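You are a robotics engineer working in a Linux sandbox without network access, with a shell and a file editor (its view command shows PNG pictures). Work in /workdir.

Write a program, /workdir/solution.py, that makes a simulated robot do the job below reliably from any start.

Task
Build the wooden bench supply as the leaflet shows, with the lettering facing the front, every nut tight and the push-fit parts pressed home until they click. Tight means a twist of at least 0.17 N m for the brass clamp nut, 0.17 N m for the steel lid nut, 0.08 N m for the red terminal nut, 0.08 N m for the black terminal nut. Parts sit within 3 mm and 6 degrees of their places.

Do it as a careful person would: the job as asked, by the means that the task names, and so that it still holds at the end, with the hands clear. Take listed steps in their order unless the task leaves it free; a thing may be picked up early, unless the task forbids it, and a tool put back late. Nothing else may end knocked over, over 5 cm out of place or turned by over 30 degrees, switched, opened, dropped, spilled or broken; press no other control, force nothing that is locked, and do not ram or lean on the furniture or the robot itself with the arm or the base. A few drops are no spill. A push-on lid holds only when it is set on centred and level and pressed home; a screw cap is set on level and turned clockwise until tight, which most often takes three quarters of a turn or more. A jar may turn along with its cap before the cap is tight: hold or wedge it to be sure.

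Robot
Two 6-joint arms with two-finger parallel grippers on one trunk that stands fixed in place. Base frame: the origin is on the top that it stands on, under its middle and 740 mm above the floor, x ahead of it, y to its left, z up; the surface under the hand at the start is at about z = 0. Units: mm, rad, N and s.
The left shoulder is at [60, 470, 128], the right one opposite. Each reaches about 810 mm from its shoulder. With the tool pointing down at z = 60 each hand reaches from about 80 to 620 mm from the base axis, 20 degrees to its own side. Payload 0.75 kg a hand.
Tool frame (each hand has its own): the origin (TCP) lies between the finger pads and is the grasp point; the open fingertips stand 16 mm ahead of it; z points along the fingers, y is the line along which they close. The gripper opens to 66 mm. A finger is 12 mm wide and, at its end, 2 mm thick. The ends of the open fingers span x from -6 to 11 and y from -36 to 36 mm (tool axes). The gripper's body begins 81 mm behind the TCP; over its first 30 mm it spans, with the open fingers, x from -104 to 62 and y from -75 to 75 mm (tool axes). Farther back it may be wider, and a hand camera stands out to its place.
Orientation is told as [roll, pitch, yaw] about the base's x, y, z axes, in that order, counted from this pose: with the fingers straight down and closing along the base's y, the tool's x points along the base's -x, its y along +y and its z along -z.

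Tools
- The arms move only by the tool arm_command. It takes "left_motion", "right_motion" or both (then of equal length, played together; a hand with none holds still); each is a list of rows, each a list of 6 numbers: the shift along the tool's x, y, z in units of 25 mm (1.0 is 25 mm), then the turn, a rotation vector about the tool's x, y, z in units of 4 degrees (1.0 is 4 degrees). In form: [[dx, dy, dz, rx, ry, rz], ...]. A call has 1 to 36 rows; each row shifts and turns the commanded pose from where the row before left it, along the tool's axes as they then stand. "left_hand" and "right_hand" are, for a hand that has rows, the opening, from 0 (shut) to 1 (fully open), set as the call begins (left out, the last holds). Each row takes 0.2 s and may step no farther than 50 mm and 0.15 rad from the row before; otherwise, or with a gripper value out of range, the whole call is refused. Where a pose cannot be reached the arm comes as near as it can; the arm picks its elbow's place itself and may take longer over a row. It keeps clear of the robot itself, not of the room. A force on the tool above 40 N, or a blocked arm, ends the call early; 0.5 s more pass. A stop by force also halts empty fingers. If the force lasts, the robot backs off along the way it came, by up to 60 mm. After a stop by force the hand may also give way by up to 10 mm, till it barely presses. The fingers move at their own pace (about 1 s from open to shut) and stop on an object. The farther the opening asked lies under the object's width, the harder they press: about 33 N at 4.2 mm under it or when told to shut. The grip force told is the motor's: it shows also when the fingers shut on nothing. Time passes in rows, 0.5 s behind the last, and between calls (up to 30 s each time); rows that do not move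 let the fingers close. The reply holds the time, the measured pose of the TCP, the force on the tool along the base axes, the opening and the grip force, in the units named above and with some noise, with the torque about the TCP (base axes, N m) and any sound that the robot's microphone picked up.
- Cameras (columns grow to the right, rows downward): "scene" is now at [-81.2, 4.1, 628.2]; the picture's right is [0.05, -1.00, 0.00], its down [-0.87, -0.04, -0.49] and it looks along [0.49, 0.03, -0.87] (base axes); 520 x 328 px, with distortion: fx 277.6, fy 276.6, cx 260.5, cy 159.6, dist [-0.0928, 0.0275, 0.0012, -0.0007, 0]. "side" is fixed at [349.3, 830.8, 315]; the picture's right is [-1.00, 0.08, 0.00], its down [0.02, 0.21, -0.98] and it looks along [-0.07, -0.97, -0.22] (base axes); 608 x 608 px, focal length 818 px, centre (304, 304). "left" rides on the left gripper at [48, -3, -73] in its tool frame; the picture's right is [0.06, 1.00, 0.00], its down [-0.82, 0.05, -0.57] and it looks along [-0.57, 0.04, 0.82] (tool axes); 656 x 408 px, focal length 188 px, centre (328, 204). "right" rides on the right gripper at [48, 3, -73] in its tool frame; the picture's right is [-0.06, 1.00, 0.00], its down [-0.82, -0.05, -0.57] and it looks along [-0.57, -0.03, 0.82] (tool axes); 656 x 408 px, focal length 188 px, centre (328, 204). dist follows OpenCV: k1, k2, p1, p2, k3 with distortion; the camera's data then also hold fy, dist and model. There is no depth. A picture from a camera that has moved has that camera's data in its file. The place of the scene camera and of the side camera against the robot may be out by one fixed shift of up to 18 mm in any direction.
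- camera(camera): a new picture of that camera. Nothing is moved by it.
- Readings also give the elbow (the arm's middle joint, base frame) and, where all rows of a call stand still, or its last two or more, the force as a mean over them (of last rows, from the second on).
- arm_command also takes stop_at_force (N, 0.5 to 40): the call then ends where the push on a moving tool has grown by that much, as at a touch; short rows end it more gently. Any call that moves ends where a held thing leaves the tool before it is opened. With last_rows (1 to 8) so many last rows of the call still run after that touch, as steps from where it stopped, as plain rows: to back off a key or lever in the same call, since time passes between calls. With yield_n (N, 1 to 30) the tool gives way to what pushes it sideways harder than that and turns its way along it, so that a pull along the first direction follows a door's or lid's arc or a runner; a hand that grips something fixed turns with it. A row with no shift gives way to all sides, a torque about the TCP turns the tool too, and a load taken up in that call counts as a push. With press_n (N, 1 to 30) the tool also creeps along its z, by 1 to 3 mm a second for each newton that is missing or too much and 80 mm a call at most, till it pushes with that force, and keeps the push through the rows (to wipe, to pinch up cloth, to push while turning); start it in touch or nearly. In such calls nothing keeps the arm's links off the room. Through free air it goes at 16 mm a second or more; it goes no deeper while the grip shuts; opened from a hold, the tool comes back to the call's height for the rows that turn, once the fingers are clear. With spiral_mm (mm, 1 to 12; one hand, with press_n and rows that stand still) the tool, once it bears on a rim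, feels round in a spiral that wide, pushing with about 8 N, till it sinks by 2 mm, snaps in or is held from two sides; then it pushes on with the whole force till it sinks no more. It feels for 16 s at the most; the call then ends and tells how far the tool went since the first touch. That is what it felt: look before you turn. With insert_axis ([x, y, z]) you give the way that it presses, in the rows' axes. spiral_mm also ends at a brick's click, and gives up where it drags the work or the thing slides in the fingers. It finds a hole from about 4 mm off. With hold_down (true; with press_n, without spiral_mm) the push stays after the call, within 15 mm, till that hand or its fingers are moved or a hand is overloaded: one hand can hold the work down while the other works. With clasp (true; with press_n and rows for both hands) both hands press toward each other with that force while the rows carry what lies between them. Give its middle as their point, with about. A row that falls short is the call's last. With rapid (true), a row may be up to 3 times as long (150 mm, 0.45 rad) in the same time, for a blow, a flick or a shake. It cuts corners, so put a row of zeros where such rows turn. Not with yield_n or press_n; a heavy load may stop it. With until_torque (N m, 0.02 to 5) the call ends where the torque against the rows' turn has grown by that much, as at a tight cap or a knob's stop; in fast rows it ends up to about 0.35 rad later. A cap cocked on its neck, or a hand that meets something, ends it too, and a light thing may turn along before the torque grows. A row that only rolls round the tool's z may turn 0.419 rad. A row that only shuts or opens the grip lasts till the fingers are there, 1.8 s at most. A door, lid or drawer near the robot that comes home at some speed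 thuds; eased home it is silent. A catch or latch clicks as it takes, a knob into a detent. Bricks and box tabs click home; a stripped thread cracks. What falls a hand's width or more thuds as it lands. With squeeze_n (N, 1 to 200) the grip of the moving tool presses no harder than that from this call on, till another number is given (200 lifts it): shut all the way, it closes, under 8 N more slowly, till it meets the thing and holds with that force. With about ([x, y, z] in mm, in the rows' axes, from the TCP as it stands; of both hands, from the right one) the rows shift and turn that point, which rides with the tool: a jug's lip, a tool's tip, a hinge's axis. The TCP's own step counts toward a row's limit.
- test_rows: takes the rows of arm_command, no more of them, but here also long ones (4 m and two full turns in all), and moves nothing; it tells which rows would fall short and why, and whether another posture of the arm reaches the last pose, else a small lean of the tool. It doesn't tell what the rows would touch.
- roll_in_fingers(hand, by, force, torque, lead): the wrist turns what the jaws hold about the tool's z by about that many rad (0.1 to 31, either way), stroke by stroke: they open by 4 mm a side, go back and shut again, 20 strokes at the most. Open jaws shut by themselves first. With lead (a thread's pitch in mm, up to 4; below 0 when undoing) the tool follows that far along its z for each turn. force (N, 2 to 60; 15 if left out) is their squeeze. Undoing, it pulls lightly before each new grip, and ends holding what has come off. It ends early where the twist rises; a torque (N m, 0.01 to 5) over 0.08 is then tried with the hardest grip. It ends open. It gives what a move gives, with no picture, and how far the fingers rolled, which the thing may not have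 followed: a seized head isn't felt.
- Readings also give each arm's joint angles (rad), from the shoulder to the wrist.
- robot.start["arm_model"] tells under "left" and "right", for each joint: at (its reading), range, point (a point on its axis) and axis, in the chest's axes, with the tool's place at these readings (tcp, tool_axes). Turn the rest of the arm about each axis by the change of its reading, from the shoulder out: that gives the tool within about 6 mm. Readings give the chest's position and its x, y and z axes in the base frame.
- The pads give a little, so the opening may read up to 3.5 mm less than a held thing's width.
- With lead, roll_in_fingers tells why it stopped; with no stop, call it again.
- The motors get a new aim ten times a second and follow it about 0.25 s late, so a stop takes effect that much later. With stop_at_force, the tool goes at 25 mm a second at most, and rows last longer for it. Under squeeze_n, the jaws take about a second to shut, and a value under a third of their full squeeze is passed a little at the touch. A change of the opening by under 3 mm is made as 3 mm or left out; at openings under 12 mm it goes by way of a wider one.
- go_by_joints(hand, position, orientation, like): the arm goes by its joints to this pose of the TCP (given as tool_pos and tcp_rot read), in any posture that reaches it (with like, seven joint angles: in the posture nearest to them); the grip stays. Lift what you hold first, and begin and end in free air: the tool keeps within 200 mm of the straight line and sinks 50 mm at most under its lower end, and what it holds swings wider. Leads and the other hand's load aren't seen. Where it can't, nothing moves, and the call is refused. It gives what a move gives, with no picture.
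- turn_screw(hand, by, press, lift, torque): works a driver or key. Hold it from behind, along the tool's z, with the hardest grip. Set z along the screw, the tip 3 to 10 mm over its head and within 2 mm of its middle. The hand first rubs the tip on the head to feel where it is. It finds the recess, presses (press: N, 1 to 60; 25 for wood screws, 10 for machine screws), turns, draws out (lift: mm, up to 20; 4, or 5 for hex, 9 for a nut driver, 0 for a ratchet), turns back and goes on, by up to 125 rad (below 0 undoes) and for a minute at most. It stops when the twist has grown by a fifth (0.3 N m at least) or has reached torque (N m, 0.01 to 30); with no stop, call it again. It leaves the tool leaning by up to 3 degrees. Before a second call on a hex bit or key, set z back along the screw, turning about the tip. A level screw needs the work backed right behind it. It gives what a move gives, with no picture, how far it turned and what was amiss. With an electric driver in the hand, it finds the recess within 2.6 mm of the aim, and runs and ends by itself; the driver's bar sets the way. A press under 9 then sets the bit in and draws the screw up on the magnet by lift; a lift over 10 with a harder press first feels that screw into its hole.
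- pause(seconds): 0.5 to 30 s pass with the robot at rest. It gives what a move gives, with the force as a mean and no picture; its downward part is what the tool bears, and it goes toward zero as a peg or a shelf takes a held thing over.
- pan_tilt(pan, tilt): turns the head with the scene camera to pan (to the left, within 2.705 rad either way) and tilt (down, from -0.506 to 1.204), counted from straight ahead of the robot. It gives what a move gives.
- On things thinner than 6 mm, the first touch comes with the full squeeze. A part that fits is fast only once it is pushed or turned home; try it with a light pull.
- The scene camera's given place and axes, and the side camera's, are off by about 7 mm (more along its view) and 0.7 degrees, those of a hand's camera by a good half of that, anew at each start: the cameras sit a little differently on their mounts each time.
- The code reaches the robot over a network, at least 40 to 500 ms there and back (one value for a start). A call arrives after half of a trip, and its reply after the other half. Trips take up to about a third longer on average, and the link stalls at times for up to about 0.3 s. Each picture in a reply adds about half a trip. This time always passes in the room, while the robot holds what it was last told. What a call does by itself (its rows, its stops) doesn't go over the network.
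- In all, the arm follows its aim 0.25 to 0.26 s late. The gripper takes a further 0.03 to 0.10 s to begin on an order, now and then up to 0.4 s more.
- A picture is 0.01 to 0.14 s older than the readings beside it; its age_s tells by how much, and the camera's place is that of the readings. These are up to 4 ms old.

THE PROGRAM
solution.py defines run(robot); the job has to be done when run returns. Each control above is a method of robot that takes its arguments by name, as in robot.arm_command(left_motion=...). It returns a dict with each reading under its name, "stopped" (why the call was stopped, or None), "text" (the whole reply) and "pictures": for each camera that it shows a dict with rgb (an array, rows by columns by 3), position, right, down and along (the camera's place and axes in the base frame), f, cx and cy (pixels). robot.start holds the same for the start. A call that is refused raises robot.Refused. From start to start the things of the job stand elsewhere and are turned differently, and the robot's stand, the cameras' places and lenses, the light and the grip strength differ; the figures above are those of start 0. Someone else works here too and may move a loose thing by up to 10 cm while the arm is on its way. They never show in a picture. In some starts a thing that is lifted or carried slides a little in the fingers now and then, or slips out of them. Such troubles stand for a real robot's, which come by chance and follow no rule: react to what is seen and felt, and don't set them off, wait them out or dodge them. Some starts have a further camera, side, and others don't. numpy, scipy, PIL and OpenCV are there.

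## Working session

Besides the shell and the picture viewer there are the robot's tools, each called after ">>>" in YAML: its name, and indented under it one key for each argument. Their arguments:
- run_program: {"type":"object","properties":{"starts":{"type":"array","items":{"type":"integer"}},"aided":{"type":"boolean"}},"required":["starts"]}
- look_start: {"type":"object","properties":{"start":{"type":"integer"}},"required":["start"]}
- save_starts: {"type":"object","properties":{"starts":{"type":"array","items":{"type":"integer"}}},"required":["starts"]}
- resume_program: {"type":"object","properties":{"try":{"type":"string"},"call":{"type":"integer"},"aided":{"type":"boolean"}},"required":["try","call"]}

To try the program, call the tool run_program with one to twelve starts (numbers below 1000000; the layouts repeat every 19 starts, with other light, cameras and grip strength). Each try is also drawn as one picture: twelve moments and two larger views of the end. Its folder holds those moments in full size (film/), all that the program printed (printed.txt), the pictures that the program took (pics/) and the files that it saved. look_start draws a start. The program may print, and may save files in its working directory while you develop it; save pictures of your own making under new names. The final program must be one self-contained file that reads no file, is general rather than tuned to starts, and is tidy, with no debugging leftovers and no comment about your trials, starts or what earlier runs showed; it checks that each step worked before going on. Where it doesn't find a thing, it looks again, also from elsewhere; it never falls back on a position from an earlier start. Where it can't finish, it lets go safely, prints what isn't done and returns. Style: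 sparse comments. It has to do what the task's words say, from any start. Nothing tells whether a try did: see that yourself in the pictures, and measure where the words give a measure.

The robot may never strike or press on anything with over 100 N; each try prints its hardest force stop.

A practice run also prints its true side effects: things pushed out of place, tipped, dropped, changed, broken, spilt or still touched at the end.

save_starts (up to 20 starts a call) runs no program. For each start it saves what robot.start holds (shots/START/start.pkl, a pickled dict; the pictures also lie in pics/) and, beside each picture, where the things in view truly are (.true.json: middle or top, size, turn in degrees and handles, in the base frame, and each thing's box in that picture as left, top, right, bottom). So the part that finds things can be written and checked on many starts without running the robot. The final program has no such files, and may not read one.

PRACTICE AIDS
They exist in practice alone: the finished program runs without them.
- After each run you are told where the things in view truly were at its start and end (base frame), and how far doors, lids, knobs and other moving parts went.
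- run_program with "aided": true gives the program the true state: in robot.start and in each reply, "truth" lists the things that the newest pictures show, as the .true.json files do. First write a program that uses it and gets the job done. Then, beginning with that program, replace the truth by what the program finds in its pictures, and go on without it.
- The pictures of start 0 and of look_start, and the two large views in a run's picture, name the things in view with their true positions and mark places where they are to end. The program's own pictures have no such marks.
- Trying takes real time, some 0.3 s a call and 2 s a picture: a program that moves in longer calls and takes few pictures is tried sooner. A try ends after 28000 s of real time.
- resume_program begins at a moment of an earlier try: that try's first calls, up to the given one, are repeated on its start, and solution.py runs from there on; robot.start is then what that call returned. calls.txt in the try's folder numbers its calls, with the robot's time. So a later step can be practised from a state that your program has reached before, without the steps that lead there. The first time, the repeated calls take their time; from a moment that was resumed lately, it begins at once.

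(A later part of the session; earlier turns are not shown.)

```bash
cd /workdir && cat src/k_plan.py src/m_job.py
```

```text
# ---------------------------------------------------------------- choosing grips

LEANS = (0, 7, -7, 14, -14, 21, -21, 28, -28, 35, -35, 42, -42)
SPARE, ROLL = 13, 2.8


class Grip:
    """A way to hold a part: the tool's pose in the part's frame, the width held, and a cost."""

    def __init__(self, point, axis, approach, width, cost, pad):
        R = np.c_[np.cross(axis, approach), axis, approach]
        self.point, self.width, self.cost = point, width, cost
        self.pose = frame(point - R @ (pad, 0, 12), R)
        self.opening = min(width + SPARE, 66)


def grips(part, pinches, down=-Z, leans=LEANS):
    """Grips that come from the direction down, in the part's frame, leaning about their closing axis."""
    pad = 0.0 if part.way == 'screw' else 2.0
    found = []
    for rank, (point, axes, width) in enumerate(pinches):
        for axis in (sign * a for a in axes for sign in SIDES if abs(a @ down) < 0.35):
            straight = unit(down - (down @ axis) * axis)
            found += [Grip(np.array(point, float), axis, rot(axis * a * DEG) @ straight, width,
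                           0.7 * rank + 0.1 * abs(a) + 3 * abs(axis @ down), pad) for a in leans]
    return found


def turning_grips(part, P, Q):
    """Grips that can lift a part from pose P and lay it down in pose Q."""
    far = tilt_of(P[2, :3], Q[2, :3]) > 45
    found = grips(part, [*part.pinches, *part.low, *part.spare], -unit(P[2, :3] + Q[2, :3]), LEANS[:5] if far else LEANS)
    return [g for g in found if max(abs(T[2, :3] @ g.pose[:3, 1]) for T in (P, Q)) < 0.3]


@functools.lru_cache(None)
def seat_grips(part):
    return grips(part, part.pinches, leans=(0,) if part.way == 'screw' else LEANS[:-2])


def reach_cost(hand, T, rise=25, roll=0.0):
    """What it costs an arm to work at a pose and above it; infinite out of reach."""
    least = min(slack(hand, T), slack(hand, raised(T, rise)))
    return np.inf if least < 0 else 10 * max(0.15 - least, 0) + 0.2 * abs(joints(hand, T)[5] - roll)


def cheapest(options, more):
    """The option of least cost among (cost, ...), where more(option) adds a slow part to the cost."""
    best, least = None, np.inf
    for option in sorted(options, key=lambda o: o[0]):
        if option[0] >= least:
            break
        cost = option[0] + more(*option[1:])
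        if cost < least:
            best, least = option[1:], cost
    return least, best


def few(options, more, count):
    """For each arm, the first few of some (cost, arm, ...) whose slow cost is finite, with that cost added."""
    found = []
    for option in sorted(options, key=lambda o: o[0]):
        if option[0] < np.inf and sum(f[1] is option[1] for f in found) < count:
            found += [(option[0] + cost, *option[1:]) for cost in [more(*option[1:])] if cost < np.inf]
    return found


def backed(T, mm):
    return T @ shift(z=-mm)


class Planner:
    def __init__(self, world, arms):
        self.world, self.arms = world, arms

    def crowding(self, part, P, grip, opening):
        """The cost of coming down on a part at pose P with a grip; infinite if the hand would hit something."""
        obstacles, cost = self.world.placed(part), 0.0
        for rise in (0, 12, 30, 60):
            T = raised(P @ grip.pose, rise)
            rooms = self.world.hand_rooms(T, opening, obstacles)
            if min(rooms.min(), self.world.hand_rooms(T, opening, [(part.shape, P)]).min()) < 0:
                return np.inf
            cost = max(cost, 0.06 * (np.maximum(6 - rooms, 0) ** 2).sum())
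        return cost

    def pick_cost(self, part, grip, P=None):
        return self.crowding(part, part.pose if P is None else P, grip, grip.opening)

    def seating(self, arm, part, grip):
        """The cost of seating a part held with a grip, and the best turn."""
        roll = -ROLL * SIDE[arm.hand] * (part.way == 'screw')
        seats = {turn: raised(part.host.pose @ part.seat @ spin(Z, turn), part.drop) for turn in part.turns}
        options = [(reach_cost(arm.hand, S @ grip.pose, part.entry + 12, roll), turn) for turn, S in seats.items()]
        return cheapest(options, lambda turn: self.crowding(part, seats[turn], grip, grip.width + 9))

    def direct(self, part):
        """The best (arm, grip) that takes a part from where it stands straight to its seat."""
        if tilt_of(part.pose[:3, 2]) > 30:
            return np.inf, None
        options = [(grip.cost + reach_cost(arm.hand, part.pose @ grip.pose), arm, grip) for arm in self.arms for grip in seat_grips(part)]

        def more(arm, grip):
            cost = self.seating(arm, part, grip)[0]
            return cost + self.pick_cost(part, grip) if cost < np.inf else cost
        return cheapest(options, more)

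    def finals(self, part, count=4):
        """Some good (cost, arm, grip) for seating a part."""
        options = [(g.cost, arm, g) for arm in self.arms for g in seat_grips(part)]
        if part.turns is ANY_TURN:
            options = [o for o in options if abs(o[2].pose[1, 1]) > 0.999]
        return few(options, lambda arm, grip: self.seating(arm, part, grip)[0], count)

    def picks(self, part, P, among, count=4):
        """Some good (cost, arm, grip) for lifting a part from pose P."""
        options = [(g.cost + reach_cost(arm.hand, P @ g.pose), arm, g) for arm in self.arms for g in among]
        return few(options, lambda arm, grip: self.pick_cost(part, grip, P), count)

    def meeting(self, part, giver, given, taken):
        """The cost of passing a part from one grip to another, and the part's pose for it."""
        least = np.inf
        for (a, gap_a), (b, gap_b) in itertools.permutations(((given, given.opening), (taken, taken.opening))):
            body = [(s, a.pose) for s in (fingers(round(a.width)), gripper_body())]
            for back, gap in ((0, b.width), (0, gap_b), (12, gap_b), (35, gap_b)):
                points, berth = hand_points(round(gap))
                points = apply(backed(b.pose, back), points)
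                least = min(least, *((s.distance(apply(inv(T), points)) - 2 * berth + 0.8).min() for s, T in body))
        if least < 0.5:
            return np.inf, None
        taker, = [arm for arm in self.arms if arm is not giver]
        across, down = unit(given.pose[:3, 2] - taken.pose[:3, 2]), unit(given.pose[:3, 2] + taken.pose[:3, 2])
        level = np.c_[Y * SIDE[giver.hand], -Z, -X * SIDE[giver.hand]] @ np.c_[across, down, np.cross(across, down)].T
        poses = [shift(x, 0, 215) @ spin(Z, a) @ spin(Y, b) @ frame(R=level) for x in (170, 240) for a in (0, -25, 25) for b in (0, -25, 25)]
        costs = [reach_cost(giver.hand, H @ given.pose) + reach_cost(taker.hand, H @ taken.pose) for H in poses]
        return min(costs) + 0.3 * max(5 - least, 0) ** 2, poses[np.argmin(costs)]

    def handover(self, part):
        """The best (giver, its grip, the taker's grip, meeting pose)."""
        finals = self.finals(part, 8)
        picks = self.picks(part, part.pose, grips(part, part.low, -part.pose[2, :3]), 14)
        options = [(a + b, giver, given, taken) for a, giver, given in picks for b, taker, taken in finals if taker is not giver]
        cost, best = cheapest(options, lambda *option: self.meeting(part, *option)[0])
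        return cost, best and (*best, self.meeting(part, *best)[1])

    def spots(self, part):
        """Places on the table with room around a part."""
        grid = np.mgrid[90:430:20, -420:421:20, 10:11].reshape(3, -1).T.astype(float)
        room = np.min([shape.distance(apply(inv(T), grid), 150.0) for shape, T in self.world.placed(part)], 0) - part.shape.radius
        room = np.minimum(room, 45) - 0.2 * np.maximum(norm(grid[:, None] - [shoulder(h) for h in SIDE], axis=2).min(1) - 480, 0)
        found = []
        for k in np.argsort(-room + 0.03 * np.abs(grid[:, 1])):
            if room[k] > 14 and len(found) < 24 and all(norm(grid[k] - p) > 45 for _, p in found):
                found.append((0.08 * (45 - room[k]), grid[k]))
        return [(cost, shift(*p[:2])) for cost, p in found]

    def staging(self, part, rest, then=None):
        """The best (arm, grip, pose) for laying a part down in a rest, where one of some (cost, arm, grip) can take it next."""
        picks, options = self.picks(part, part.pose, turning_grips(part, part.pose, rest)), []
        for (cost, spot), yaw in itertools.product(self.spots(part) if picks else (), range(0, 360, 30)):
            Q = spot @ spin(Z, yaw) @ rest
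            steps = [min(((c + reach_cost(arm.hand, Q @ g.pose), arm, g) for c, arm, g in among), key=lambda o: o[0])
                     for among in (picks, then) if among]
            options.append((cost + sum(step[0] for step in steps), *steps[0][1:], Q, steps[-1][2]))
        cost, best = cheapest(options, lambda arm, grip, Q, after: sum(self.pick_cost(part, g, Q) for g in (grip, after)))
        return cost, best and best[:3]

    def aside(self, part):
        return self.staging(part, part.grounded(part.nearest_rest(part.pose)))

    def closer(self, part):
        """The best (arm, grip, pose) that leaves a part easier to take for its seat."""
        rests = [part.grounded(part.nearest_rest(part.pose)), *part.rests]
        rests = [R for R in rests if tilt_of(R[2, :3], part.pose[2, :3]) < 105]
        for rest in sorted(rests, key=lambda R: tilt_of(R[:3, 2]) // 60 + tilt_of(R[2, :3], part.pose[2, :3]) / 200):
            if tilt_of(rest[:3, 2]) < 30:
                then = self.finals(part)
            elif part.low:
                takers = {taker for _, taker, _ in self.finals(part, 1)}
                then = [(g.cost, arm, g) for arm in self.arms if takers - {arm} for g in grips(part, part.low, -rest[2, :3], (0, 21, -21))]
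            else:
                better = min((R for R in part.rests if tilt_of(R[2, :3], rest[2, :3]) < 105), key=lambda R: tilt_of(R[:3, 2]))
                then = [(g.cost, arm, g) for arm in self.arms for g in turning_grips(part, rest, better)]
            cost, best = self.staging(part, rest, sorted(then, key=lambda o: o[0])[:8])
            if best:
                return cost, best
        return np.inf, None

    def strain(self, C):
        """How far the seats still to be reached lie beyond the arms' easy reach, with the case at pose C."""
        total = 0.0
        for part in self.world.parts:
            if part.way == 'screw' and not part.done:
                seat = C @ (np.eye(4) if part.host is self.world.case else part.host.seat) @ part.seat
                wrist = seat[:3, 3] + Z * (HAND + part.entry + 35)
                total += max(min(norm(wrist - shoulder(hand)) for hand in SIDE) - 578, 0)
        return total

    def case_move(self):
        """(arm, grip, pose) for sliding the case within reach, or None if that gains nothing."""
        case = self.world.case
        if self.strain(case.pose) < 8:
            return None
        loose = [(t.shape, t.pose) for t in self.world.things if t.local is not None and t.parent is None and t is not case]
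        rim = case.shape.skin(6.0)
        rim = np.r_[rim, rim[rim[:, 2] < 5] * (1, 1, 0) + Z * 8][(np.abs(np.r_[rim, rim[rim[:, 2] < 5]][:, :2]) > (74, 84)).any(1)]
        steps = [np.array([x, y, 0, 0, 0, a * DEG]) for x in range(-42, 15, 7) for y in range(-42, 43, 7) for a in (0, -8, 8, -16, 16)]
        options = [(self.strain(nudge(case.pose, d)) + 0.05 * norm(d[:3]) + 8 * abs(d[5]), d) for d in steps if norm(d[:3]) < 45]

        def room(T):
            return min(shape.distance(apply(inv(P) @ T, rim)).min() for shape, P in loose)

        needed = min(room(case.pose) - 0.5, 7)
        cost, best = cheapest(options, lambda d: 0 if all(room(nudge(case.pose, d * k)) > needed for k in (1, 0.66, 0.33)) else np.inf)
        if cost > self.strain(case.pose) - 3:
            return None
        goal = nudge(case.pose, best[0])
        picks = [(c + reach_cost(arm.hand, goal @ g.pose), arm, g) for c, arm, g in self.picks(case, case.pose, grips(case, case.pinches))]
        cost, best = cheapest(picks, lambda arm, grip: self.pick_cost(case, grip, goal))
        return best and (*best, goal)
# ---------------------------------------------------------------- handling parts

PROBES = [(0, 0), (0, 0), (1.5, 0), (-1.5, 0), (0, 1.5), (0, -1.5)]
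PITCH, STROKES = 1.0, 24


class Hands:
    """Looking at parts, taking them and letting them go."""

    def __init__(self, robot):
        self.link, self.world = Link(robot), World()
        self.arms = [Arm(self.link, hand) for hand in SIDE]
        self.planner = Planner(self.world, self.arms)

    def other(self, arm):
        return self.arms[1 - self.arms.index(arm)]

    def go(self, arm, goal):
        if not arm.move(*self.world.route(arm, goal)):
            raise Trouble(f'the {arm.hand} arm was stopped on its way')

    def park(self, arm):
        if norm(gap6(arm.pose, home(arm.hand))[:3]) > 30:
            self.go(arm, home(arm.hand))

    def look_around(self, arm, T, rise, count=1):
        """Views from beside a working pose, and a last one from straight above it."""
        views, obstacles = [], self.world.placed()
        flat = lean(T[:3, 2], -Z) @ T[:3, :3]
        for more, aside in itertools.product((15, 45, 80), ((-40, 45), (-40, -45), (-55, 0), (-25, 70), (-25, -70), (55, 0))):
            eye = frame(T[:3, 3] + flat[:, :2] @ aside + Z * (rise + more), T)
            if len(views) < count and slack(arm.hand, eye) > 0 and self.world.room(arm, eye, obstacles) > MARGIN:
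                self.go(arm, eye)
                views.append(arm.look())
        self.go(arm, within_reach(arm.hand, raised(T, rise)))
        return views + [arm.look()]

    def fit(self, thing, views, prior, anchor, guess=None, spans=(8, 4, 2)):
        others = [(s, T) for s, T in self.world.placed(thing)
                  if norm(apply(T, s.middle) - anchor[:3, 3]) < s.radius + thing.shape.radius + 80]
        return Fit(thing.shape, views, anchor if guess is None else guess, prior, others, spans, anchor)

    def measure(self, part, views):
        """Refines the pose of a loose part."""
        prior = belief((6, 6, 2), (1.5, 1.5, 0.1 if part.turns is ANY_TURN else 8))
        guesses = [shift(*d) @ part.pose for d in (0 * Z, 5 * X, -5 * X, 5 * Y, -5 * Y)]
        fit = max((self.fit(part, views, prior, part.pose, g) for g in guesses), key=lambda f: f.score)
        part.pose = fit.pose
        return fit

    def track(self, host, views, mm=3.0):
        """Moves the case, with all that is on it, to where the views show one of its members."""
        case = self.world.case
        member = inv(case.pose) @ host.pose
        level = shift(*case.pose[:2, 3]) @ spin(Z, heading(case.pose[:3, 0])) @ member
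        fit = self.fit(host, views, belief((mm, mm, 1.5), (0.5, 0.5, mm / 1.5)), level, host.pose, (6, 3, 2))
        pivot = shift(*views[-1].tool[:3, 3])
        for reach, turn in ((7, 7), (16, 14), (28, 22)):
            if fit.score > 0.27:
                break
            guesses = [shift(*rot(Z * k * np.pi / 3) @ X * reach) @ level for k in range(6)]
            guesses += [pivot @ spin(Z, turn * k) @ inv(pivot) @ level for k in SIDES]
            prior = belief((20, 20, 1.5), (0.5, 0.5, 15))
            fit = max(fit, *(self.fit(host, views, prior, g, g, (16, 10, 6, 3, 2)) for g in guesses), key=lambda f: f.score)
        if fit.score < 0.18:
            raise Trouble(f'the {host.name} is not where it was')
        case.pose = fit.pose @ inv(member)
        return fit

    def clear_height(self, arm, part, T):
        """How far above a working pose the open hand is clear of everything."""
        top = apply(part.pose, part.shape.corners)[:, 2].max() - apply(T, (0, 0, 16.5))[2]
        obstacles = self.world.placed()
        return next((h for h in top + np.arange(20, 80, 10) if self.world.room(arm, raised(T, h), obstacles) > 7), top + 80)

    def pick(self, arm, part, grip):
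        T = part.pose @ grip.pose
        top = apply(part.pose, part.shape.corners)[:, 2].max() - apply(T, (0, 0, 16.5))[2]
        arm.grip(grip.opening)
        arm.line(raised(T, max(top + 5, 9)), 6.0)
        arm.line(raised(T, 8), 4.0)
        arm.close_in(T, within=0.6, tries=4)
        self.clasp(arm, part, grip)
        arm.line(raised(arm.pose, 25), 5.0)

    def clasp(self, arm, part, grip):
        """Shuts the fingers, which centre the part between them."""
        gap = arm.grip(0)
        if not grip.width - 4.5 < gap < grip.width + 2.5:
            arm.grip(grip.opening)
            raise Trouble(f'the {part.name} did not come between the fingers')
        arm.held, arm.width = part, grip.width
        part.attach(arm)
        point = apply(part.local, grip.point)
        squared = frame(point * (1, 0, 1), lean(part.local[:3, :3] @ grip.pose[:3, 1], Y))
        part.local = squared @ shift(*-point) @ part.local

    def check_hold(self, arm, view):
        """Refines how a part lies in the fingers."""
        part = arm.held
        fit = Fit(part.shape, [view], view.tool @ part.local, belief((1.5, 0.25, 0.8), (0.6, 2.5, 0.6), view.tool))
        part.local = inv(view.tool) @ fit.pose
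        return fit

    def let_go(self, arm, parent=None, local=None):
        part = arm.held
        part.attach(parent, local)
        arm.relax()
        arm.grip(arm.width + 9)
        arm.held = None
        arm.line(raised(arm.pose, 30), 6.0)


class Assembly(Hands):
    """Bringing a held part onto its seat and fixing it there."""

    def observe(self, arm, mm=1.5):
        part, view = arm.held, arm.look()
        self.check_hold(arm, view)
        view.hide([(fingers(view.gap), view.tool), (part.shape, view.tool @ part.local)])
        self.track(part.host, [view], mm)

    def seat_pose(self, arm):
        """The tool's pose at which the held part sits on its seat."""
        part = arm.held
        return part.host.pose @ part.seat @ spin(Z, part.turn) @ inv(part.local)

    def height(self, part):
        return (inv(part.host.pose @ part.seat) @ part.pose)[2, 3]

    def present(self, arm, grip):
        part = arm.held
        part.turn, = self.planner.seating(arm, part, grip)[1]
        views = self.look_around(arm, self.seat_pose(arm), part.entry + 16)
        self.check_hold(arm, views[-1])
        for view in views:
            view.hide([(fingers(view.gap), view.tool), (part.shape, view.tool @ part.local)])
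        self.track(part.host, views)

    def engage(self, arm, entry, depth):
        """Feels the held part past an edge at some height over its seat, until it is this much deeper."""
        part = arm.held
        for k, probe in enumerate(PROBES):
            if self.height(part) > entry + 12:
                arm.line(raised(self.seat_pose(arm), entry + 9), 4.0)
            arm.close_in(shift(*probe, entry) @ self.seat_pose(arm), part.local[:3, 3], 3.0, 0.6, 4)
            for newtons, wiggle in ((2, 0), (4, 0), (5, 1.2), (7, 2.2)):
                arm.dip(np.clip(self.height(part) - entry + depth, 1, 9), newtons, wiggle)
                if self.height(part) < entry - depth:
                    break
            self.observe(arm)
            if self.height(part) < entry - depth:
                return
            arm.dip(-5)
        raise Trouble(f'the {part.name} would not go in')

    def lower(self, arm, height=0.0):
        part = arm.held
        if self.height(part) > height + 8:
            arm.line(raised(self.seat_pose(arm), height + 3), 3.0, free=False)
        for newtons, wiggle in ((2, 0), (5, 0), (6, 1.2), (9, 2)):
            if self.height(part) > height + 1.0:
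                arm.dip(min(self.height(part) - height, 5), newtons, wiggle)
        return self.height(part)

    def nut_height(self, arm, nut):
        """Looks at a nut that stands free on its stud."""
        view = arm.look()
        self.track(nut.host, [view], 2.0)
        guesses = [raised(nut.pose, dz) for dz in (0, 2, -2)]
        fits = [self.fit(nut, [view], belief((0.4, 0.4, 2.5), 0.3), nut.pose, g, (4, 2)) for g in guesses]
        height = (inv(nut.host.pose @ nut.seat) @ max(fits, key=lambda f: f.score).pose)[2, 3]
        nut.local = raised(nut.seat, max(height, 0))
        return height

    def screw(self, arm, grip):
        """Runs an engaged nut down stroke by stroke, until it resists on its seat."""
        nut = arm.held
        height = self.height(nut)
        for _ in range(STROKES):
            start = arm.rolled
            tight = self.stroke(arm, nut, height)
            height -= PITCH * (arm.rolled - start) / (2 * np.pi)
            nut.attach(nut.host, raised(nut.seat, max(height, 0)))
            arm.relax()
            arm.held = None
            arm.roll(-ROLL, gap=grip.width + 8)
            height = self.nut_height(arm, nut)
            if height < 1.2 and tight:
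                return
            self.regrip(arm, nut, grip)
        raise Trouble(f'the {nut.name} did not come tight')

    def regrip(self, arm, nut, grip):
        T = nut.pose @ grip.pose
        T = T @ spin(Z, heading(T[:3, :3].T @ arm.pose[:3, 0]))
        if norm(gap6(arm.pose @ shift(z=12), T @ shift(z=12))[:3] * (1, 1, 0.5)) > 0.9:
            arm.close_in(T, within=0.5, tries=3)
        arm.held = nut
        nut.attach(arm)

    def stroke(self, arm, nut, height):
        """Turns a nut, slowly where it may meet its seat; tells whether it bore its torque with a margin."""
        limit = {'until_torque': 1.1 * nut.torque + 0.03}
        quick = min(arm.rolled + (height - 0.7) / PITCH * 2 * np.pi, ROLL)
        arm.dip(0.5, 5, gap=0)
        free = arm.roll(max(quick, arm.rolled), 0.2, **limit)
        while free and arm.rolled < ROLL - 0.1:
            free = arm.roll(min(arm.rolled + 2, ROLL), 0.06, **limit)
        if not free and 'torque' in self.link.reply['stopped']:
            arm.dip(0, 7)
            return arm.roll(arm.rolled + 0.14, 0.05)
        return False
```

```bash
cd /workdir && cat xdev.py xskill.py e4.py e6.py build.py res.sh show.py
```

```text
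np.set_printoptions(precision=1,suppress=True,linewidth=200)
import pickle,os,re,time
NAMES={'transformer':'ring transformer','disc':'steel clamp disc','brass nut':'brass clamp nut','board':'green regulator board','heat sink':'finned heat sink','capacitor':'blue smoothing capacitor','back panel':'black back panel','front panel':'cream front panel','lid':'plywood supply lid','lid nut':'steel lid nut','voltmeter':'black panel voltmeter','outlet':'blue charging outlet','switch':'red rocker switch','knob':'white voltage knob','case':'plywood supply case'}
def pack(v,tag):
    return dict(tag=tag,h=v.arm.hand,png=cv2.imencode('.png',v.rgb)[1],gains=np.ones(3),pose=v.pose,tool=v.tool,gap=v.gap,f=v.f,centre=v.centre)
def g6(A,B): return gap6(A,B)*[1,1,1,1/DEG,1/DEG,1/DEG]
class Spy:
    def __init__(s,robot,n=0): s.r,s.n,s.start,s.Refused,s.truth,s.log=robot,n,robot.start,robot.Refused,robot.start.get('truth',[]),open('log.txt','w');s.rec=open('rec.pkl','wb')
    def __getattr__(s,k):
        def f(**a):
            s.n+=1;r=getattr(s.r,k)(**a)
            if k!='camera': pickle.dump((s.n,k,a,{x:y for x,y in r.items() if x not in('pictures','truth','text')}),s.rec);s.rec.flush()
            if r.get('truth'):
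                s.truth=r['truth']
                for t in s.truth:
                    if 'case' in t['name']:
                        c=np.r_[t['centre'][:2],t['yaw']]
                        if 'c' in vars(s) and abs(c-s.c).max()>1.5: print('   ! case moved',c-s.c,'by call',s.n)
                        if 'c' not in vars(s) or abs(c-s.c).max()>1.5: s.c=c
            if k!='camera': s.log.write(f"#{s.n} {k} { {x:(len(y) if x.endswith('motion') else y) for x,y in a.items()} }\n{r['text']}\n");s.log.flush()
            return r
        return f
def extra(r): return ' | '.join(l for l in r['text'].split('\n') if not re.match(r'(time_s|left[_ ]|right[_ ]|chest|head pan)',l))
def note(*a):
    with open('notes.txt','a') as f: print(*a,file=f)
SHOTS=[0]
def shot(name,views,items,size=330):
    ims=[]
    for view in views:
        uvs=[view.project(apply(T,Outline(view,s,T,(),1.5).points)) for s,T in items]
        u=uvs[0] if len(uvs[0]) else np.array([[0,0],view.size]);c=(u.min(0)+u.max(0))/2;r=max((u.max(0)-u.min(0)).max()/2+14,30);k=size/2/r
        im=cv2.warpAffine(np.clip(view.rgb[...,::-1],0,255).astype(np.uint8),np.array([[-k,0,size/2+c[0]*k],[0,-k,size/2+c[1]*k]]),(size,size),flags=cv2.INTER_CUBIC)
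        for j,uv in enumerate(uvs):
            for p in np.rint((c-uv)*k+size/2).astype(int):
                if 0<=p.min() and p.max()<size: im[p[1],p[0]]=[(0,255,255),(255,0,255),(255,255,0)][j%3]
        for col,w in(((0,0,0),3),((255,255,255),1)): cv2.putText(im,name,(3,14),0,.45,col,w)
        ims.append(im)
    SHOTS[0]+=1;os.makedirs('o',exist_ok=True);cv2.imwrite(f'o/{SHOTS[0]:03d}_{name.split()[0]}.png',np.hstack(ims))
def save(job,tag):
    ids={id(t):k for k,t in enumerate(job.world.things+job.arms)}
    pickle.dump(dict(n=job.link.robot.n,arms=[{k:v for k,v in vars(a).items() if k not in('link','held')} for a in job.arms],held=[ids.get(id(a.held)) for a in job.arms],
        things=[(t.local,ids.get(id(t.parent)),getattr(t,'done',0)) for t in job.world.things],turns=[getattr(t,'turn',0) for t in job.world.things]),open(f'ck_{tag}.pkl','wb'));print('ck',tag,job.link.robot.n)
def restore(robot,path):
    d=pickle.load(open(path,'rb'));spy=Spy(robot,d['n']);spy.start=dict(robot.start,pictures={h:spy.camera(camera=h)['pictures'][h] for h in SIDE})
    if 'left_tool_pos' not in spy.start: spy.start=dict(spy.pause(seconds=.5),pictures=spy.start['pictures'])
    job=Assembly(spy);allt=job.world.things+job.arms
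    for a,v,h in zip(job.arms,d['arms'],d['held']): vars(a).update(v);a.held=None if h is None else allt[h]
    for t,(l,p,done) in zip(job.world.things,d['things']): t.local,t.parent,t.done=l,None if p is None else allt[p],done
    for t,u in zip(job.world.things,d.get('turns',[])): t.turn=u
    return job
def tpose(t): return shift(*t['centre'][:2])@spin(Z,t['yaw'])
def from_truth(job,tr):
    W=job.world;tr=list(tr)
    for p in W.parts:
        t=next((t for t in tr if t['name']==NAMES.get(p.name)),None)
        if t is None: continue
        tr.remove(t);T=tpose(t)@shift(z=t['foot_top_z'][0])
        p.pose=T@{'board':shift(z=1.6),'lid':shift(z=7),'voltmeter':shift(z=14),'heat sink':shift(z=9)@spin(X,103)@shift(z=-12.5),'capacitor':shift(0,12.5,11)@spin(X,90),
          'switch':shift(z=7.7)@spin(Y,-82),'outlet':shift(0,-2,7.8)@spin(X,79)}.get(p.name,np.eye(4))
        if p.name=='front panel': W.rack.pose=tpose(t)
    for p in W.parts:
        if p.name in('heat sink','capacitor','switch','outlet') and p.local is not None:
            T=p.nearest_rest(p.pose);p.pose=raised(T,min(W.support(p,T),6))
def true_in_case(job,name):
    r=job.link.robot;r.camera(camera='scene');c=[t for t in r.truth if t['name']==NAMES['case']][0]
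    return [(apply(inv(tpose(c)),t['centre']).round(1).tolist(),'yaw',round(wrap(t['yaw']-c['yaw'])),'tilt',t['tilt'],t['foot_top_z']) for t in r.truth if t['name']==NAMES[name]],c['centre'][:2],c['yaw']
def begin(robot):
    if os.path.exists('/workdir/resume.txt'): return restore(robot,open('/workdir/resume.txt').read().strip())
    job=Assembly(Spy(robot));W=job.world
    W.case.pose,V=calibrate(job.link,job.arms,W.case.shape)
    for a in job.arms: a.gains=a.gains*white_balance([v for v in V if v.arm is a])
    from_truth(job,robot.start['truth']);save(job,'cal');return job
def part(job,name,k=0): return [p for p in job.world.parts if p.name==name][k]
def hook(cls,name,after,before=lambda *a,**k:None):
    f=getattr(cls,name)
    def g(*a,**k):
        b=before(*a,**k);r=f(*a,**k);after(r,b,*a,**k);return r
    setattr(cls,name,g)
def perr(p): return g6(np.eye(4),inv(p.host.pose@p.seat@spin(Z,getattr(p,'turn',0)))@p.pose)
def _m(F,P0,job,p,V,*a,**k): shot(p.name+' pick %.2f'%F.score,V,[(p.shape,p.pose)]);print(f' measure {p.name} {F.score:.2f}',g6(P0,p.pose))
hook(Hands,'measure',_m,lambda job,p,*a,**k:p.pose)
def _t(F,P0,job,p,V,*a,**k): shot(p.name+' host %.2f'%F.score,V,[(p.shape,p.pose)]);note(f'   track {p.name} {F.score:.2f}',g6(P0,p.pose))
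hook(Hands,'track',_t,lambda job,p,*a,**k:p.pose)
def _h(F,L,job,arm,v): p=arm.held;shot(p.name+' held %.2f'%F.score,[v],[(p.shape,v.tool@p.local)]);note(f'   hold {F.score:.2f}',g6(L,p.local))
hook(Hands,'check_hold',_h,lambda job,arm,v:arm.held.local)
def _c(e,n,arm,*a,**k):
    if arm.held: print(f'  #{arm.link.robot.n} close_in({arm.link.robot.n-n})',perr(arm.held))
hook(Arm,'close_in',_c,lambda arm,*a,**k:arm.link.robot.n)
hook(Arm,'dip',lambda r,b,arm,mm,*a,**k:arm.held and mm>0.5 and print('     dip %.1f'%mm,*a,perr(arm.held)[:3],arm.get('ft_force').round(),extra(arm.link.reply)))
hook(Assembly,'observe',lambda r,b,job,arm,*a,**k:print('     seen',perr(arm.held)))
def fetch(job,p):
    cost,(arm,grip)=job.planner.direct(p);job.park(job.other(arm));arm.grip(66)
    T=p.pose@grip.pose;print(p.name,arm.hand,'cost %.1f'%cost);job.measure(p,job.look_around(arm,T,job.clear_height(arm,p,T)))
    job.pick(arm,p,grip);job.check_hold(arm,arm.look());print('  gap',arm.get('finger_gap'),'vs plan',g6(inv(grip.pose),p.local))
    return arm,grip
def state(job,arm,p,tag): print('  ',tag,perr(p),'F',arm.get('ft_force'),'M',arm.get('wrist_torque')*100,arm.get('finger_gap'),extra(job.link.reply))
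hook(Arm,'roll',lambda r,b,arm,to,*a,**k:(note if r and to*to>.9*ROLL**2 else print)('     roll %.2f lag %.3f tw %.2f'%(arm.rolled,SIDE[arm.hand]*arm.aim[5]-arm.rolled,arm.twist),perr(arm.held)[:3] if arm.held else '',arm.get('ft_force').round(),arm.get('finger_gap'),extra(arm.link.reply)[:50]))
hook(Assembly,'nut_height',lambda r,b,job,arm,p:print('   nut at %.1f'%r,[t['foot_top_z'] for t in job.link.robot.truth if t['name']==NAMES.get(p.name)]))
def run(robot):
    job=begin(robot);l,r=job.arms;p=part(job,'brass nut');arm=r
    job.screw(arm,seat_grips(p)[0]);arm.line(raised(arm.pose,30),6.0);print(true_in_case(job,'brass nut'));save(job,'brass')
    S=[]
    for pl in((150,40,0,0),(150,10,20,0),(150,45,-25,0),(170,20,0,0)):
        T=eye_pose('right',apply(job.world.case.pose,(0,-36,20)),*pl)
        if job.world.room(arm,T,job.world.placed())>8: job.go(arm,T);S.append(pack(arm.look(),'stand'))
    pickle.dump(S,open('views.pkl','wb'))
    for n,stages in(('board',((6,3),)),('back panel',((60,5),)),('front panel',((60,5),)),('lid',((20,5),))):
        p=part(job,n)
        try:
            arm,grip=fetch(job,p);job.present(arm,grip);save(job,n[:5].strip()+'_over')
            for s in stages: job.engage(arm,*s)
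        except Exception as e: print(repr(e));print(true_in_case(job,n));return
        print('lower',job.lower(arm));job.let_go(arm,p.host,p.seat);print(true_in_case(job,n));save(job,n[:5].strip())
SURVEY = [(150, 60, 0), (300, 60, 0), (430, 60, 0), (430, 220, 0), (430, 380, 0), (290, 380, 0), (290, 220, 0), (150, 220, 0), (200, 330, 90), (160, 160, 150)]
def run(robot):
    job=Assembly(Spy(robot));W=job.world;t0=time.process_time()
    W.case.pose,V=calibrate(job.link,job.arms,W.case.shape);S=[pack(v,'case') for v in V]
    for arm in job.arms:
        s=SIDE[arm.hand]
        for x,y,yaw in SURVEY:
            T=within_reach(arm.hand,tool((x,-s*y,165),s*yaw,-10))
            if slack(arm.hand,T)>0: job.go(arm,T);S.append(pack(arm.look(),'survey'))
        job.park(arm)
    job.link.robot.camera(camera='scene')
    pickle.dump(S,open('views.pkl','wb'));pickle.dump((W.case.pose,job.link.robot.truth,robot.start['truth']),open('truth.pkl','wb'))
    c=[t for t in robot.start['truth'] if 'case' in t['name']][0]
    print(len(S),g6(tpose(c),W.case.pose),'cpu %.0f'%(time.process_time()-t0))
import glob,sys
def source(upto='z'):
    return '\n\n'.join(open(f).read() for f in sorted(glob.glob('/workdir/src/*.py')) if f.split('/')[-1][0]<=upto)
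if __name__=='__main__':
    open('/workdir/solution.py','w').write('\n\n'.join([source()]+[open(f).read() for f in sys.argv[1:]]))
#!/bin/bash
# res.sh run tag script : resume from a checkpoint
cd /workdir; p=$(ls -d runs/$1* | tail -1); echo /workdir/$p/ck_$2.pkl > resume.txt; python3 build.py xdev.py xskill.py $3
python3 -c "
import pickle;print('$p'[5:],pickle.load(open('$p/ck_$2.pkl','rb'))['n'])"
import sys,glob,cv2,numpy as np
# show.py run pattern... : overlays of a run side by side
run=sorted(glob.glob('/workdir/runs/*'+sys.argv[1]))[-1];size=260
fs=sorted({f for p in sys.argv[2:] or [''] for f in glob.glob(f'{run}/o/*{p}*')})
t=[]
for f in fs:
    im=cv2.imread(f);h=im.shape[0];t+=[cv2.resize(im[:,k:k+h],(size,size),interpolation=cv2.INTER_AREA) for k in range(0,im.shape[1],h)]
n=min(6,len(t));t+=[t[0]*0]*(-len(t)%n)
cv2.imwrite('/workdir/v/a.png',np.vstack([np.hstack(t[k:k+n]) for k in range(0,len(t),n)]));print(len(fs))
```

```bash
cd /workdir && cat data.py det.py plan_all.py dall.sh pall.sh; cat dev.py | head -60; ls runs | tail -30; ls start0 start0/pics
```

```text
import os
from dev import *
def rpose(r,h): return frame(r[h+'_tool_pos'],Rotation.from_euler('xyz',r[h+'_tcp_rot']).as_matrix()@DOWN)
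def load(path):
    S,tr=pickle.load(open(path+'/shots.pkl','rb'))
    for s in S: s['pic']['rgb']=cv2.imdecode(s['pic']['rgb'],1)
    return S,tr
def tpose(t): return shift(*t['centre'][:2])@spin(Z,t['yaw'])
def mask(v,T,gap):
    uv=np.mgrid[2:408:4,2:656:4][::-1].reshape(2,-1).T
    hit=cast_all(v,[(fingers(gap),T)],uv)[3].reshape(102,164)>=0
    v.blind=cv2.resize(cv2.dilate(hit.astype(np.uint8),np.ones((3,3))),(656,408),interpolation=cv2.INTER_NEAREST)
def balance(views):
    M=Mosaic(views,0,step=6);g=M.rgb[M.seen];g=g[(g[:,1]>g[:,0]*1.05)&(g[:,1]>g[:,2]*.97)&(g.min(1)>50)];return np.float32(MAT_COLOUR/np.median(g,0))
def views12(st):
    S,tr=load(f'runs/012_start{st}');C=pickle.load(open(f'v/cal{st}.pkl','rb'))[0];V=[]
    for s,c in zip(S[1:],C):
        if s['tag']=='gap': continue
        v=View(s['pic']);v.pose=c[2];v.hand=s['h'];mask(v,c[3],66);V.append(v)
    for h in SIDE:
        g=balance([v for v in V if v.hand==h])
        for v in V:
            if v.hand==h: v.balance(g)
    return V,tr
def crop(v,c,half,size=300):
    u=v.project(np.array(c,float));z=apply(inv(v.pose),c)[2];r=half*v.f/z
    M=np.array([[-size/2/r,0,size/2+u[0]*size/2/r],[0,-size/2/r,size/2+u[1]*size/2/r]])
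    return np.clip(cv2.warpAffine(v.rgb,M,(size,size),flags=cv2.INTER_CUBIC),0,255).astype(np.uint8)[...,::-1].copy()
def nearest(V,c,n,r=20):
    V=[v for v in V if v.sees(v.project(np.array(c)+r*np.array([[0,0,0],[1,0,0],[-1,0,0],[0,1,0],[0,-1,0]]))).all()]
    return sorted(V,key=lambda v:norm(v.pose[:3,3]-c))[:n]
def named(tr,n): return [t for t in tr if n in t['name']][0]
def rectify(v,T,x0,x1,y0,y1,z,s=8,grid=10):
    x,y=np.meshgrid(np.arange(x0,x1,1/s),np.arange(y1,y0,-1/s));uv=v.project(apply(T,np.dstack([x,y,x*0+z]))).astype(np.float32)
    im=np.clip(cv2.remap(v.rgb,uv,None,cv2.INTER_CUBIC),0,255).astype(np.uint8)[...,::-1].copy()
    if grid:
        for a in range(int(np.ceil(x0/grid))*grid,int(x1),grid):
            cv2.putText(im,str(a),(int((a-x0)*s)-8,10),0,.33,(0,255,255),1)
            for b in range(int(np.ceil(y0/grid))*grid,int(y1),grid): cv2.drawMarker(im,(int((a-x0)*s),int((y1-b)*s)),(0,255,255),0,4)
        for b in range(int(np.ceil(y0/grid))*grid,int(y1),grid): cv2.putText(im,str(b),(0,int((y1-b)*s)+3),0,.33,(0,255,255),1)
    return im
def unpack(d):
    v=View(dict(rgb=cv2.imdecode(d['png'],1),f=d['f'],cx=d['centre'][0]+.5,cy=d['centre'][1]+.5,position=d['pose'][:3,3],right=d['pose'][:3,0],down=d['pose'][:3,1],along=d['pose'][:3,2]),d['gains'])
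    v.gains=d['gains'];v.tool,v.gap,v.tag,v.hand=d['tool'],d['gap'],d['tag'],d['h'];v.hide([(fingers(v.gap),v.tool)]);return v
def views(path,tag=None): return [unpack(d) for d in pickle.load(open(path+'/views.pkl','rb')) if tag is None or d['tag']==tag]
def truth_of(st,name):
    return [x for x in json.load(open(f'/workdir/shots/{st}/pics/000_scene.true.json'))['things'] if name in x['name']]
def seeing(V,c,r,n):
    W=[v for v in V if v.sees(v.project(c+r*np.array([[0,0,0],[1,0,0],[-1,0,0],[0,1,0],[0,-1,0]]))).all()]
    return sorted(W,key=lambda v:norm(v.pose[:3,3]-c))[:n]
def sheet(ims,n,size=240,name='a'):
    ims=[cv2.resize(i,(size,size),interpolation=cv2.INTER_AREA) for i in ims];ims+=[ims[0]*0]*(-len(ims)%n)
    cv2.imwrite(f'/workdir/v/{name}.png',np.vstack([np.hstack(ims[k:k+n]) for k in range(0,len(ims),n)]))
def survey_data(st):
    if st<19:
        V,tr=views12(st);return V,tr,None
    p=glob.glob(f'runs/*_start{st}/views.pkl')[-1][:-10];V=views(p);C,_,tr=pickle.load(open(p+'/truth.pkl','rb'))
    G=[]
    for h in SIDE:
        W=[v for v in V if v.hand==h];g=white_balance(W)
        for v in W: v.balance(g)
        G.append(g*W[0].gains)
    if os.environ.get('G'): print(st,G)
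    return V,tr,C
STS=[2,3,8,10,13,16,19,23,24,25,28,30,33]
from data import *
import sys,types
exec(open('xdev.py').read())
np.set_printoptions(precision=2,suppress=True,linewidth=170)
def truth_world(tr):
    W=World();W.case.pose=tpose([t for t in tr if 'case' in t['name']][0]);from_truth(types.SimpleNamespace(world=W),tr);return W
def detect(st):
    V,tr,C=survey_data(st);TW=truth_world(tr);W=World();W.case.pose=TW.case.pose if C is None else C;t0=time.time()
    for v in V:
        if not hasattr(v,'tool'): v.tool,v.gap=v.pose@inv(frame((48,3 if v.hand=='right' else -3,-73),np.c_[[-.06*SIDE[v.hand],1,0],[-.82,-.05*SIDE[v.hand],-.57],[-.57,-.035*SIDE[v.hand],.82]])),66
    L=leaflet_solids(Mosaic(V,0));W.add_fixture('leaflet',L);F=Finder(W,V);F.find_all();o=[]
    for t in [W.rack]+W.parts:
        if t.local is None: o.append(t.name.upper()+' MISSING');continue
        U=[u for u in TW.things if u.name==t.name and u.local is not None]
        if not U: o.append('%s %.2f@%d,%d'%(t.name[:3],t.score,*t.middle[:2]));continue
        u=min(U,key=lambda u:norm(u.middle-t.middle));d=norm(u.middle-t.middle);a=norm(rotvec(inv(u.pose)@t.pose))/DEG*(t.turns is not ANY_TURN)
        o.append('%s %.2f'%(t.name[:4],t.score)+(' !!%.0f/%.0f'%(d,a) if d>11 or a>8 else ''))
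    print(st,'leaf',L[0].low[[0,2],:2].ravel()[[0,1,3]],'wall',wall_distance(V),' '.join(o),'%.0fs'%(time.time()-t0),flush=True)
    return W,TW,V,F
if __name__=='__main__':
    for st in list(map(int,sys.argv[1:])) or STS: detect(st)
from data import *
import sys,types
exec(open('xdev.py').read())
class A:
    def __init__(s,h): s.hand=h
def world(st):
    W=World();tr={}
    for f in sorted(glob.glob(f'shots/{st}/pics/*.true.json')):
        for t in json.load(open(f))['things']: tr[(t['name'],tuple(t['centre']))]=t
    tr=list(tr.values());W.case.pose=tpose([t for t in tr if 'case' in t['name']][0]);from_truth(types.SimpleNamespace(world=W),tr);return W
if __name__=='__main__':
  for st in map(int,sys.argv[1:]):
    W=world(st);ELBOW_OUT['right']=25 if W.case.pose[1,3]>10 else 75 if W.case.pose[1,3]>-40 else 125;P=Planner(W,[A(h) for h in SIDE]);out=[];t0=time.time()
    m=P.case_move();out.append('strain %.0f'%P.strain(W.case.pose))
    if m: out.append('-> %.0f %s'%(P.strain(m[2]),g6(W.case.pose,m[2])[[0,1,5]].round()));W.case.pose=m[2]
    for p in W.parts:
        if p.local is None: 
            if 'nut' not in p.name or 'lid' in p.name: out.append(p.name+':?')
        else:
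            s=''
            for k in range(4):
                c,b=P.direct(p)
                if b: s+='%s%.0f'%(b[0].hand[0],c);break
                if p.low:
                    c,b=P.handover(p)
                    if b: s+='H%s%.0f'%(b[0].hand[0],c);break
                c,b=P.closer(p) if p.rests else (0,None)
                if not b: s+='FAIL';break
                s+='%s%s%.0f'%('U' if tilt_of(b[2][:3,2])<30 else 'S',b[0].hand[0],c);p.pose=b[2]
            out.append(p.name[:4]+':'+s)
        p.attach(p.host,p.seat);p.done=True
    print(st,' '.join(out),'%.0fs'%(time.time()-t0),flush=True)
cd /workdir; export OMP_NUM_THREADS=1 OPENBLAS_NUM_THREADS=1; (python3 det.py 2 3 8 10 13 16 19 > v/d1.txt 2>&1 & python3 det.py 23 24 25 28 30 33 > v/d2.txt 2>&1; wait); cat v/d1.txt v/d2.txt
cd /workdir; export OMP_NUM_THREADS=1 OPENBLAS_NUM_THREADS=1; (python3 plan_all.py 0 1 2 3 4 5 6 7 8 9 > v/d1.txt 2>&1 & python3 plan_all.py 10 11 12 13 14 15 16 17 18 > v/d2.txt 2>&1; wait); cat v/d1.txt v/d2.txt
import glob,pickle,json,time
for _f in sorted(glob.glob('/workdir/src/*.py')): exec(compile(open(_f).read(),_f,'exec'))
from mont import mont
np.set_printoptions(precision=2,suppress=True,linewidth=170)
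def overlay(view,items,scale=3,roi=None,pad=14,flip=True,size=None,label=None):
    "items: list of (shape,T) or (shape,T,others)"
    os_=[Outline(view,it[0],it[1],it[2] if len(it)>2 else (),1.0) for it in items]
    uvs=[view.project(apply(it[1],o.points)) for o,it in zip(os_,items)]
    if roi is None:
        u=uvs[0] if len(uvs) and len(uvs[0]) else np.array([[0,0],view.size])
        lo=np.maximum(u.min(0)-pad,0).astype(int);hi=np.minimum(u.max(0)+pad,view.size).astype(int)
    else: lo,hi=np.array(roi[:2]),np.array(roi[2:])
    if size: scale=size/max(hi-lo)
    im=np.clip(view.rgb[lo[1]:hi[1],lo[0]:hi[0],::-1],0,255).astype(np.uint8)
    im=cv2.resize(im,None,fx=scale,fy=scale,interpolation=cv2.INTER_CUBIC)
    for k,uv in enumerate(uvs):
        for p in np.rint((uv-lo+.5)*scale-.5).astype(int):
            if 0<=p[0]<im.shape[1] and 0<=p[1]<im.shape[0]: cv2.circle(im,tuple(p),0 if scale<5 else 1,[(0,255,255),(255,0,255),(255,255,0),(0,255,0)][k%4],-1)
    im=np.ascontiguousarray(im[::-1,::-1]) if flip else im
    if label: cv2.putText(im,str(label),(3,14),0,.5,(0,0,0),3);cv2.putText(im,str(label),(3,14),0,.5,(255,255,255),1)
    return im
def rough_blind(v):
    dark=(cv2.GaussianBlur(v.rgb,(0,0),1).max(2)<75).astype(np.uint8)
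    dark=cv2.morphologyEx(dark,cv2.MORPH_OPEN,np.ones((3,3)))
    m=np.zeros_like(dark)
    for poly in ([(0,205),(90,195),(180,195),(268,168),(274,190),(215,380),(200,408),(0,408)],[(656,205),(566,195),(476,195),(388,168),(382,190),(441,380),(456,408),(656,408)]):
        cv2.fillPoly(m,[np.array(poly)],1)
    v.blind=cv2.dilate(m,np.ones((9,9)))
def fit_params(make,params,free,obs,prior_sd=1.0,rounds=3,span=2,pose_prior=None):
    """obs: list of [views,T,others]; refines poses and params jointly"""
    p0=dict(params)
    for it in range(rounds):
        shape=make(params);alts=[make({**params,k:params[k]+0.05}) for k in free]
        H=np.eye(len(free))/prior_sd**2;g=np.array([(p0[k]-params[k])/prior_sd**2 for k in free])
        sc=[]
        for ob in obs:
            pr=belief(20,8) if pose_prior is None else pose_prior(ob[1])
            F=Fit(shape,ob[0],ob[1],pr,ob[2],spans=(span+1,span),spacing=1.5);ob[1]=T=F.pose;sc.append(F.score)
            A=[];W=[];R=[]
            for o in F.outlines:
                off,w,J=o.pull(T,0.5*span)
                Jp=np.array([(((o.on(a)-o.points)@T[:3,:3].T)*J[:,:3]).sum(1)/0.05 for a in alts]).T
                A.append(np.c_[J,Jp]);W.append(w);R.append(off)
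            if not A: continue
            A=np.vstack(A);W=np.concatenate(W);R=np.concatenate(R)
            M=A.T@(A*W[:,None]);b=A.T@(W*R);M[:6,:6]+=pr
            K=M[6:,:6]@np.linalg.inv(M[:6,:6]);H+=M[6:,6:]-K@M[:6,6:];g+=b[6:]-K@b[:6]
        d=np.linalg.solve(H,g)
        for k,x in zip(free,d): params[k]=params[k]+x
    sd=np.sqrt(np.diag(np.linalg.inv(H)))
    print('score',np.array(sc));print(', '.join(f'{k}={params[k]:.2f}({s:.2f})' for k,s in zip(free,sd)))
    return params
012_start3
012_start8
013_start15
013_start7
014_start8
015_start13
015_start7
016_start7
017_start7
018_start7
019_start7
020_start7
021_start7
022_start7
023_start7
024_start7
025_start7
026_start7
027_start7
028_start19
028_start20
028_start23
028_start24
028_start25
028_start28
028_start30
028_start31
028_start33
028_start36
028_start37
start0:
pics

start0/pics:
000_left.json
000_left.png
000_right.json
000_right.png
000_scene.json
000_scene.png
000_side.json
000_side.png
```

View /workdir/start0/pics/000_scene.png

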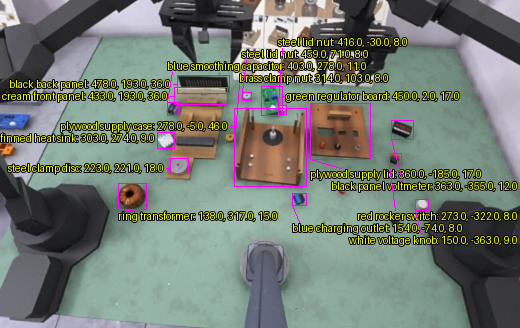

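```bash
cd /workdir && cat runs/027_start7/printed.txt | cut -c1-200 | head -120; ls runs/027_start7; ls v | head -80
```

```text
   nut at 5.1 [[52.0, 68.0]]
   nut at 4.4 [[51.0, 67.0]]
   nut at 3.5 [[50.0, 66.0]]
   nut at 2.4 [[49.0, 65.0]]
   nut at 1.5 [[49.0, 65.0]]
     roll 1.94 lag -0.000 tw 0.07 [0.7 0.6 0.4] [-3. -4.  7.] 22.6 
   nut at 0.9 [[48.0, 64.0]]
     roll -1.38 lag 0.008 tw 0.13 [ 0.3 -0.6  0.4] [-1. -1.  8.] 22.9 
     roll 0.61 lag 0.005 tw 0.12 [-0.1 -0.5 -0.1] [-1. -1.  8.] 22.9 
     roll 2.16 lag 0.000 tw -0.17 [ 0.1 -0.2 -1. ] [-0.  0. -1.] 22.0 stopped in row 27 (right hand): the torque grew by
     roll 2.25 lag 0.040 tw 0.52 [ 0.5 -0.8 -1.2] [-3. -5.  9.] 22.3 
   nut at -0.2 [[47.0, 63.0]]
([([0.0, 42.0, 55.0], 'yaw', -118, 'tilt', 0, [47.0, 63.0])], [300.0, -68.0], -90.0)
ck brass 245
board left cost 1.2
 measure board 0.29 [-2.1  0.7  1.   0.5  0.2 -0.5]
  gap 8.7 vs plan [ 1.  -0.1  1.3 -0.1  0.5 -0.1]
ck board_over 274
  #280 close_in(5) [ 0.4 -0.3  8.1 -0.2 -0.7  0.1]
     dip 5.1 2 0 [ 0.7 -0.7  5.4] [ 2. -3.  9.] 
     dip 2.4 4 0 [ 0.7 -0.6  5.4] [ 1. -1. 10.] 
     dip 2.4 5 1.2 [ 1.  -0.5  2. ] [ 2. -6. 12.] 
     seen [-0.7 -0.7  2.6 -0.5  1.4 -0.6]
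     dip 2.6 2 0 [-0.7 -0.7  2.6] [ 2. -6. 10.] 
     dip 2.6 5 0 [-0.7 -0.7  2.5] [ 2. -5. 12.] 
     dip 2.5 6 1.2 [-0.6 -0.5  2.4] [ 2. -5. 13.] 
     dip 2.4 9 2 [-0.7 -0.7  1.6] [-3.  6. 13.] 
lower 1.6250571046359994
([([1.0, -36.0, 30.0], 'yaw', 0, 'tilt', 2, [20.0, 40.0])], [300.0, -68.0], -90.0)
ck board 292
back panel left cost 3.3
 measure back panel 0.62 [-2.3  2.9 -1.1  0.6  0.3  0.5]
  gap 1.7 vs plan [ 0.2 -0.3  0.3 -0.1 -0.6 -0.1]
ck back_over 310
  #315 close_in(4) [-0.1 -0.1 62.8  0.3  0.2  0. ]
     dip 7.8 2 0 [ 0.3 -1.3 59.6] [-6. 11.  2.] 
     dip 4.6 4 0 [ 0.3  0.2 53.4] [-6. 12.  5.] 
     seen [-0.3  0.5 52.9 -0.7  1.3 -0.1]
   ! case moved [ 2.  1. -3.] by call 319
     dip 5.0 2 0 [ 1.1  2.1 15.4] [ 0.  4. 11.] 
     dip 5.0 5 0 [ 0.8  2.3 12.9] [-2.  8.  9.] 
     dip 5.0 6 1.2 [-0.5  1.5  3.8] [-2.  4.  1.] 
     dip 3.8 9 2 [-0.4  1.  -2.3] [ 3.  1. 12.] 
lower -2.2891897961042798
([([0.6, 79.0, 42.0], 'yaw', 0, 'tilt', 0, [12.0, 72.0])], [302.0, -67.0], -91.0)
ck back 327
front panel left cost 1.0
 measure front panel 0.70 [-6.4  3.6 -0.3  0.   0.1  0.8]
  gap 1.7 vs plan [-0.5 -0.2 -1.  -0.3  1.3 -0.2]
ck front_over 346
  #351 close_in(5) [ 1.3  0.1 64.1  0.  -0.8 -0. ]
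     dip 9.0 2 0 [ 1.   0.1 61.3] [-2.  8.  5.] 
     dip 6.3 4 0 [ 0.7 -0.  55.9] [-2.  6.  8.] 
     dip 1.0 5 1.2 [ 0.1 -0.5 49. ] [-1.  1.  4.] 
     seen [-0.5 -1.2 47.9 -0.  -1.1 -0.1]
     dip 5.0 2 0 [-1.  -1.1 14.6] [-3. 12. 13.] 
     dip 5.0 5 0 [-1.5 -1.3  8.9] [-2.  9.  8.] 
     dip 5.0 6 1.2 [-1.7 -1.4  5.9] [-0.  2. 11.] 
     dip 5.0 9 2 [-2.  -1.5  5.6] [ 1. -1. 20.] 
lower 5.61553870656714
([([0.4, -79.0, 42.0], 'yaw', 0, 'tilt', 1, [12.0, 72.0])], [302.0, -67.0], -91.0)
ck front 364
lid right cost 0.5
 measure lid 0.50 [0.6 1.1 0.  0.  0.2 0.7]
  gap 11.3 vs plan [-0.8 -0.6 -1.1  0.7 -0.   0.2]
ck lid_over 383
  #386 close_in(2) [ 0.4 -0.  23.6  0.3  0.4  0.3]
     dip 8.6 2 0 [ 1.  -0.4 11.1] [-3. -4. -1.] 
Trouble('the case is not where it was')
([([1.0, -1.0, 97.0], 'yaw', 0, 'tilt', 1, [78.0, 116.0])], [302.0, -67.0], -91.0)
calls.txt
ck_back.pkl
ck_back_over.pkl
ck_board.pkl
ck_board_over.pkl
ck_brass.pkl
ck_front.pkl
ck_front_over.pkl
ck_lid_over.pkl
film
film.png
log.txt
notes.txt
o
pics
printed.txt
rec.pkl
solution.py
views.pkl
a.png
an1.pkl
cal10.pkl
cal13.pkl
cal16.pkl
cal2.pkl
cal3.pkl
cal8.pkl
caseP.pkl
cols.pkl
d1.txt
d2.txt
m1.png
m2.png
mos10.png
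mos13.png
mos16.png
mos2.png
mos3.png
mos8.png
p1.txt
```

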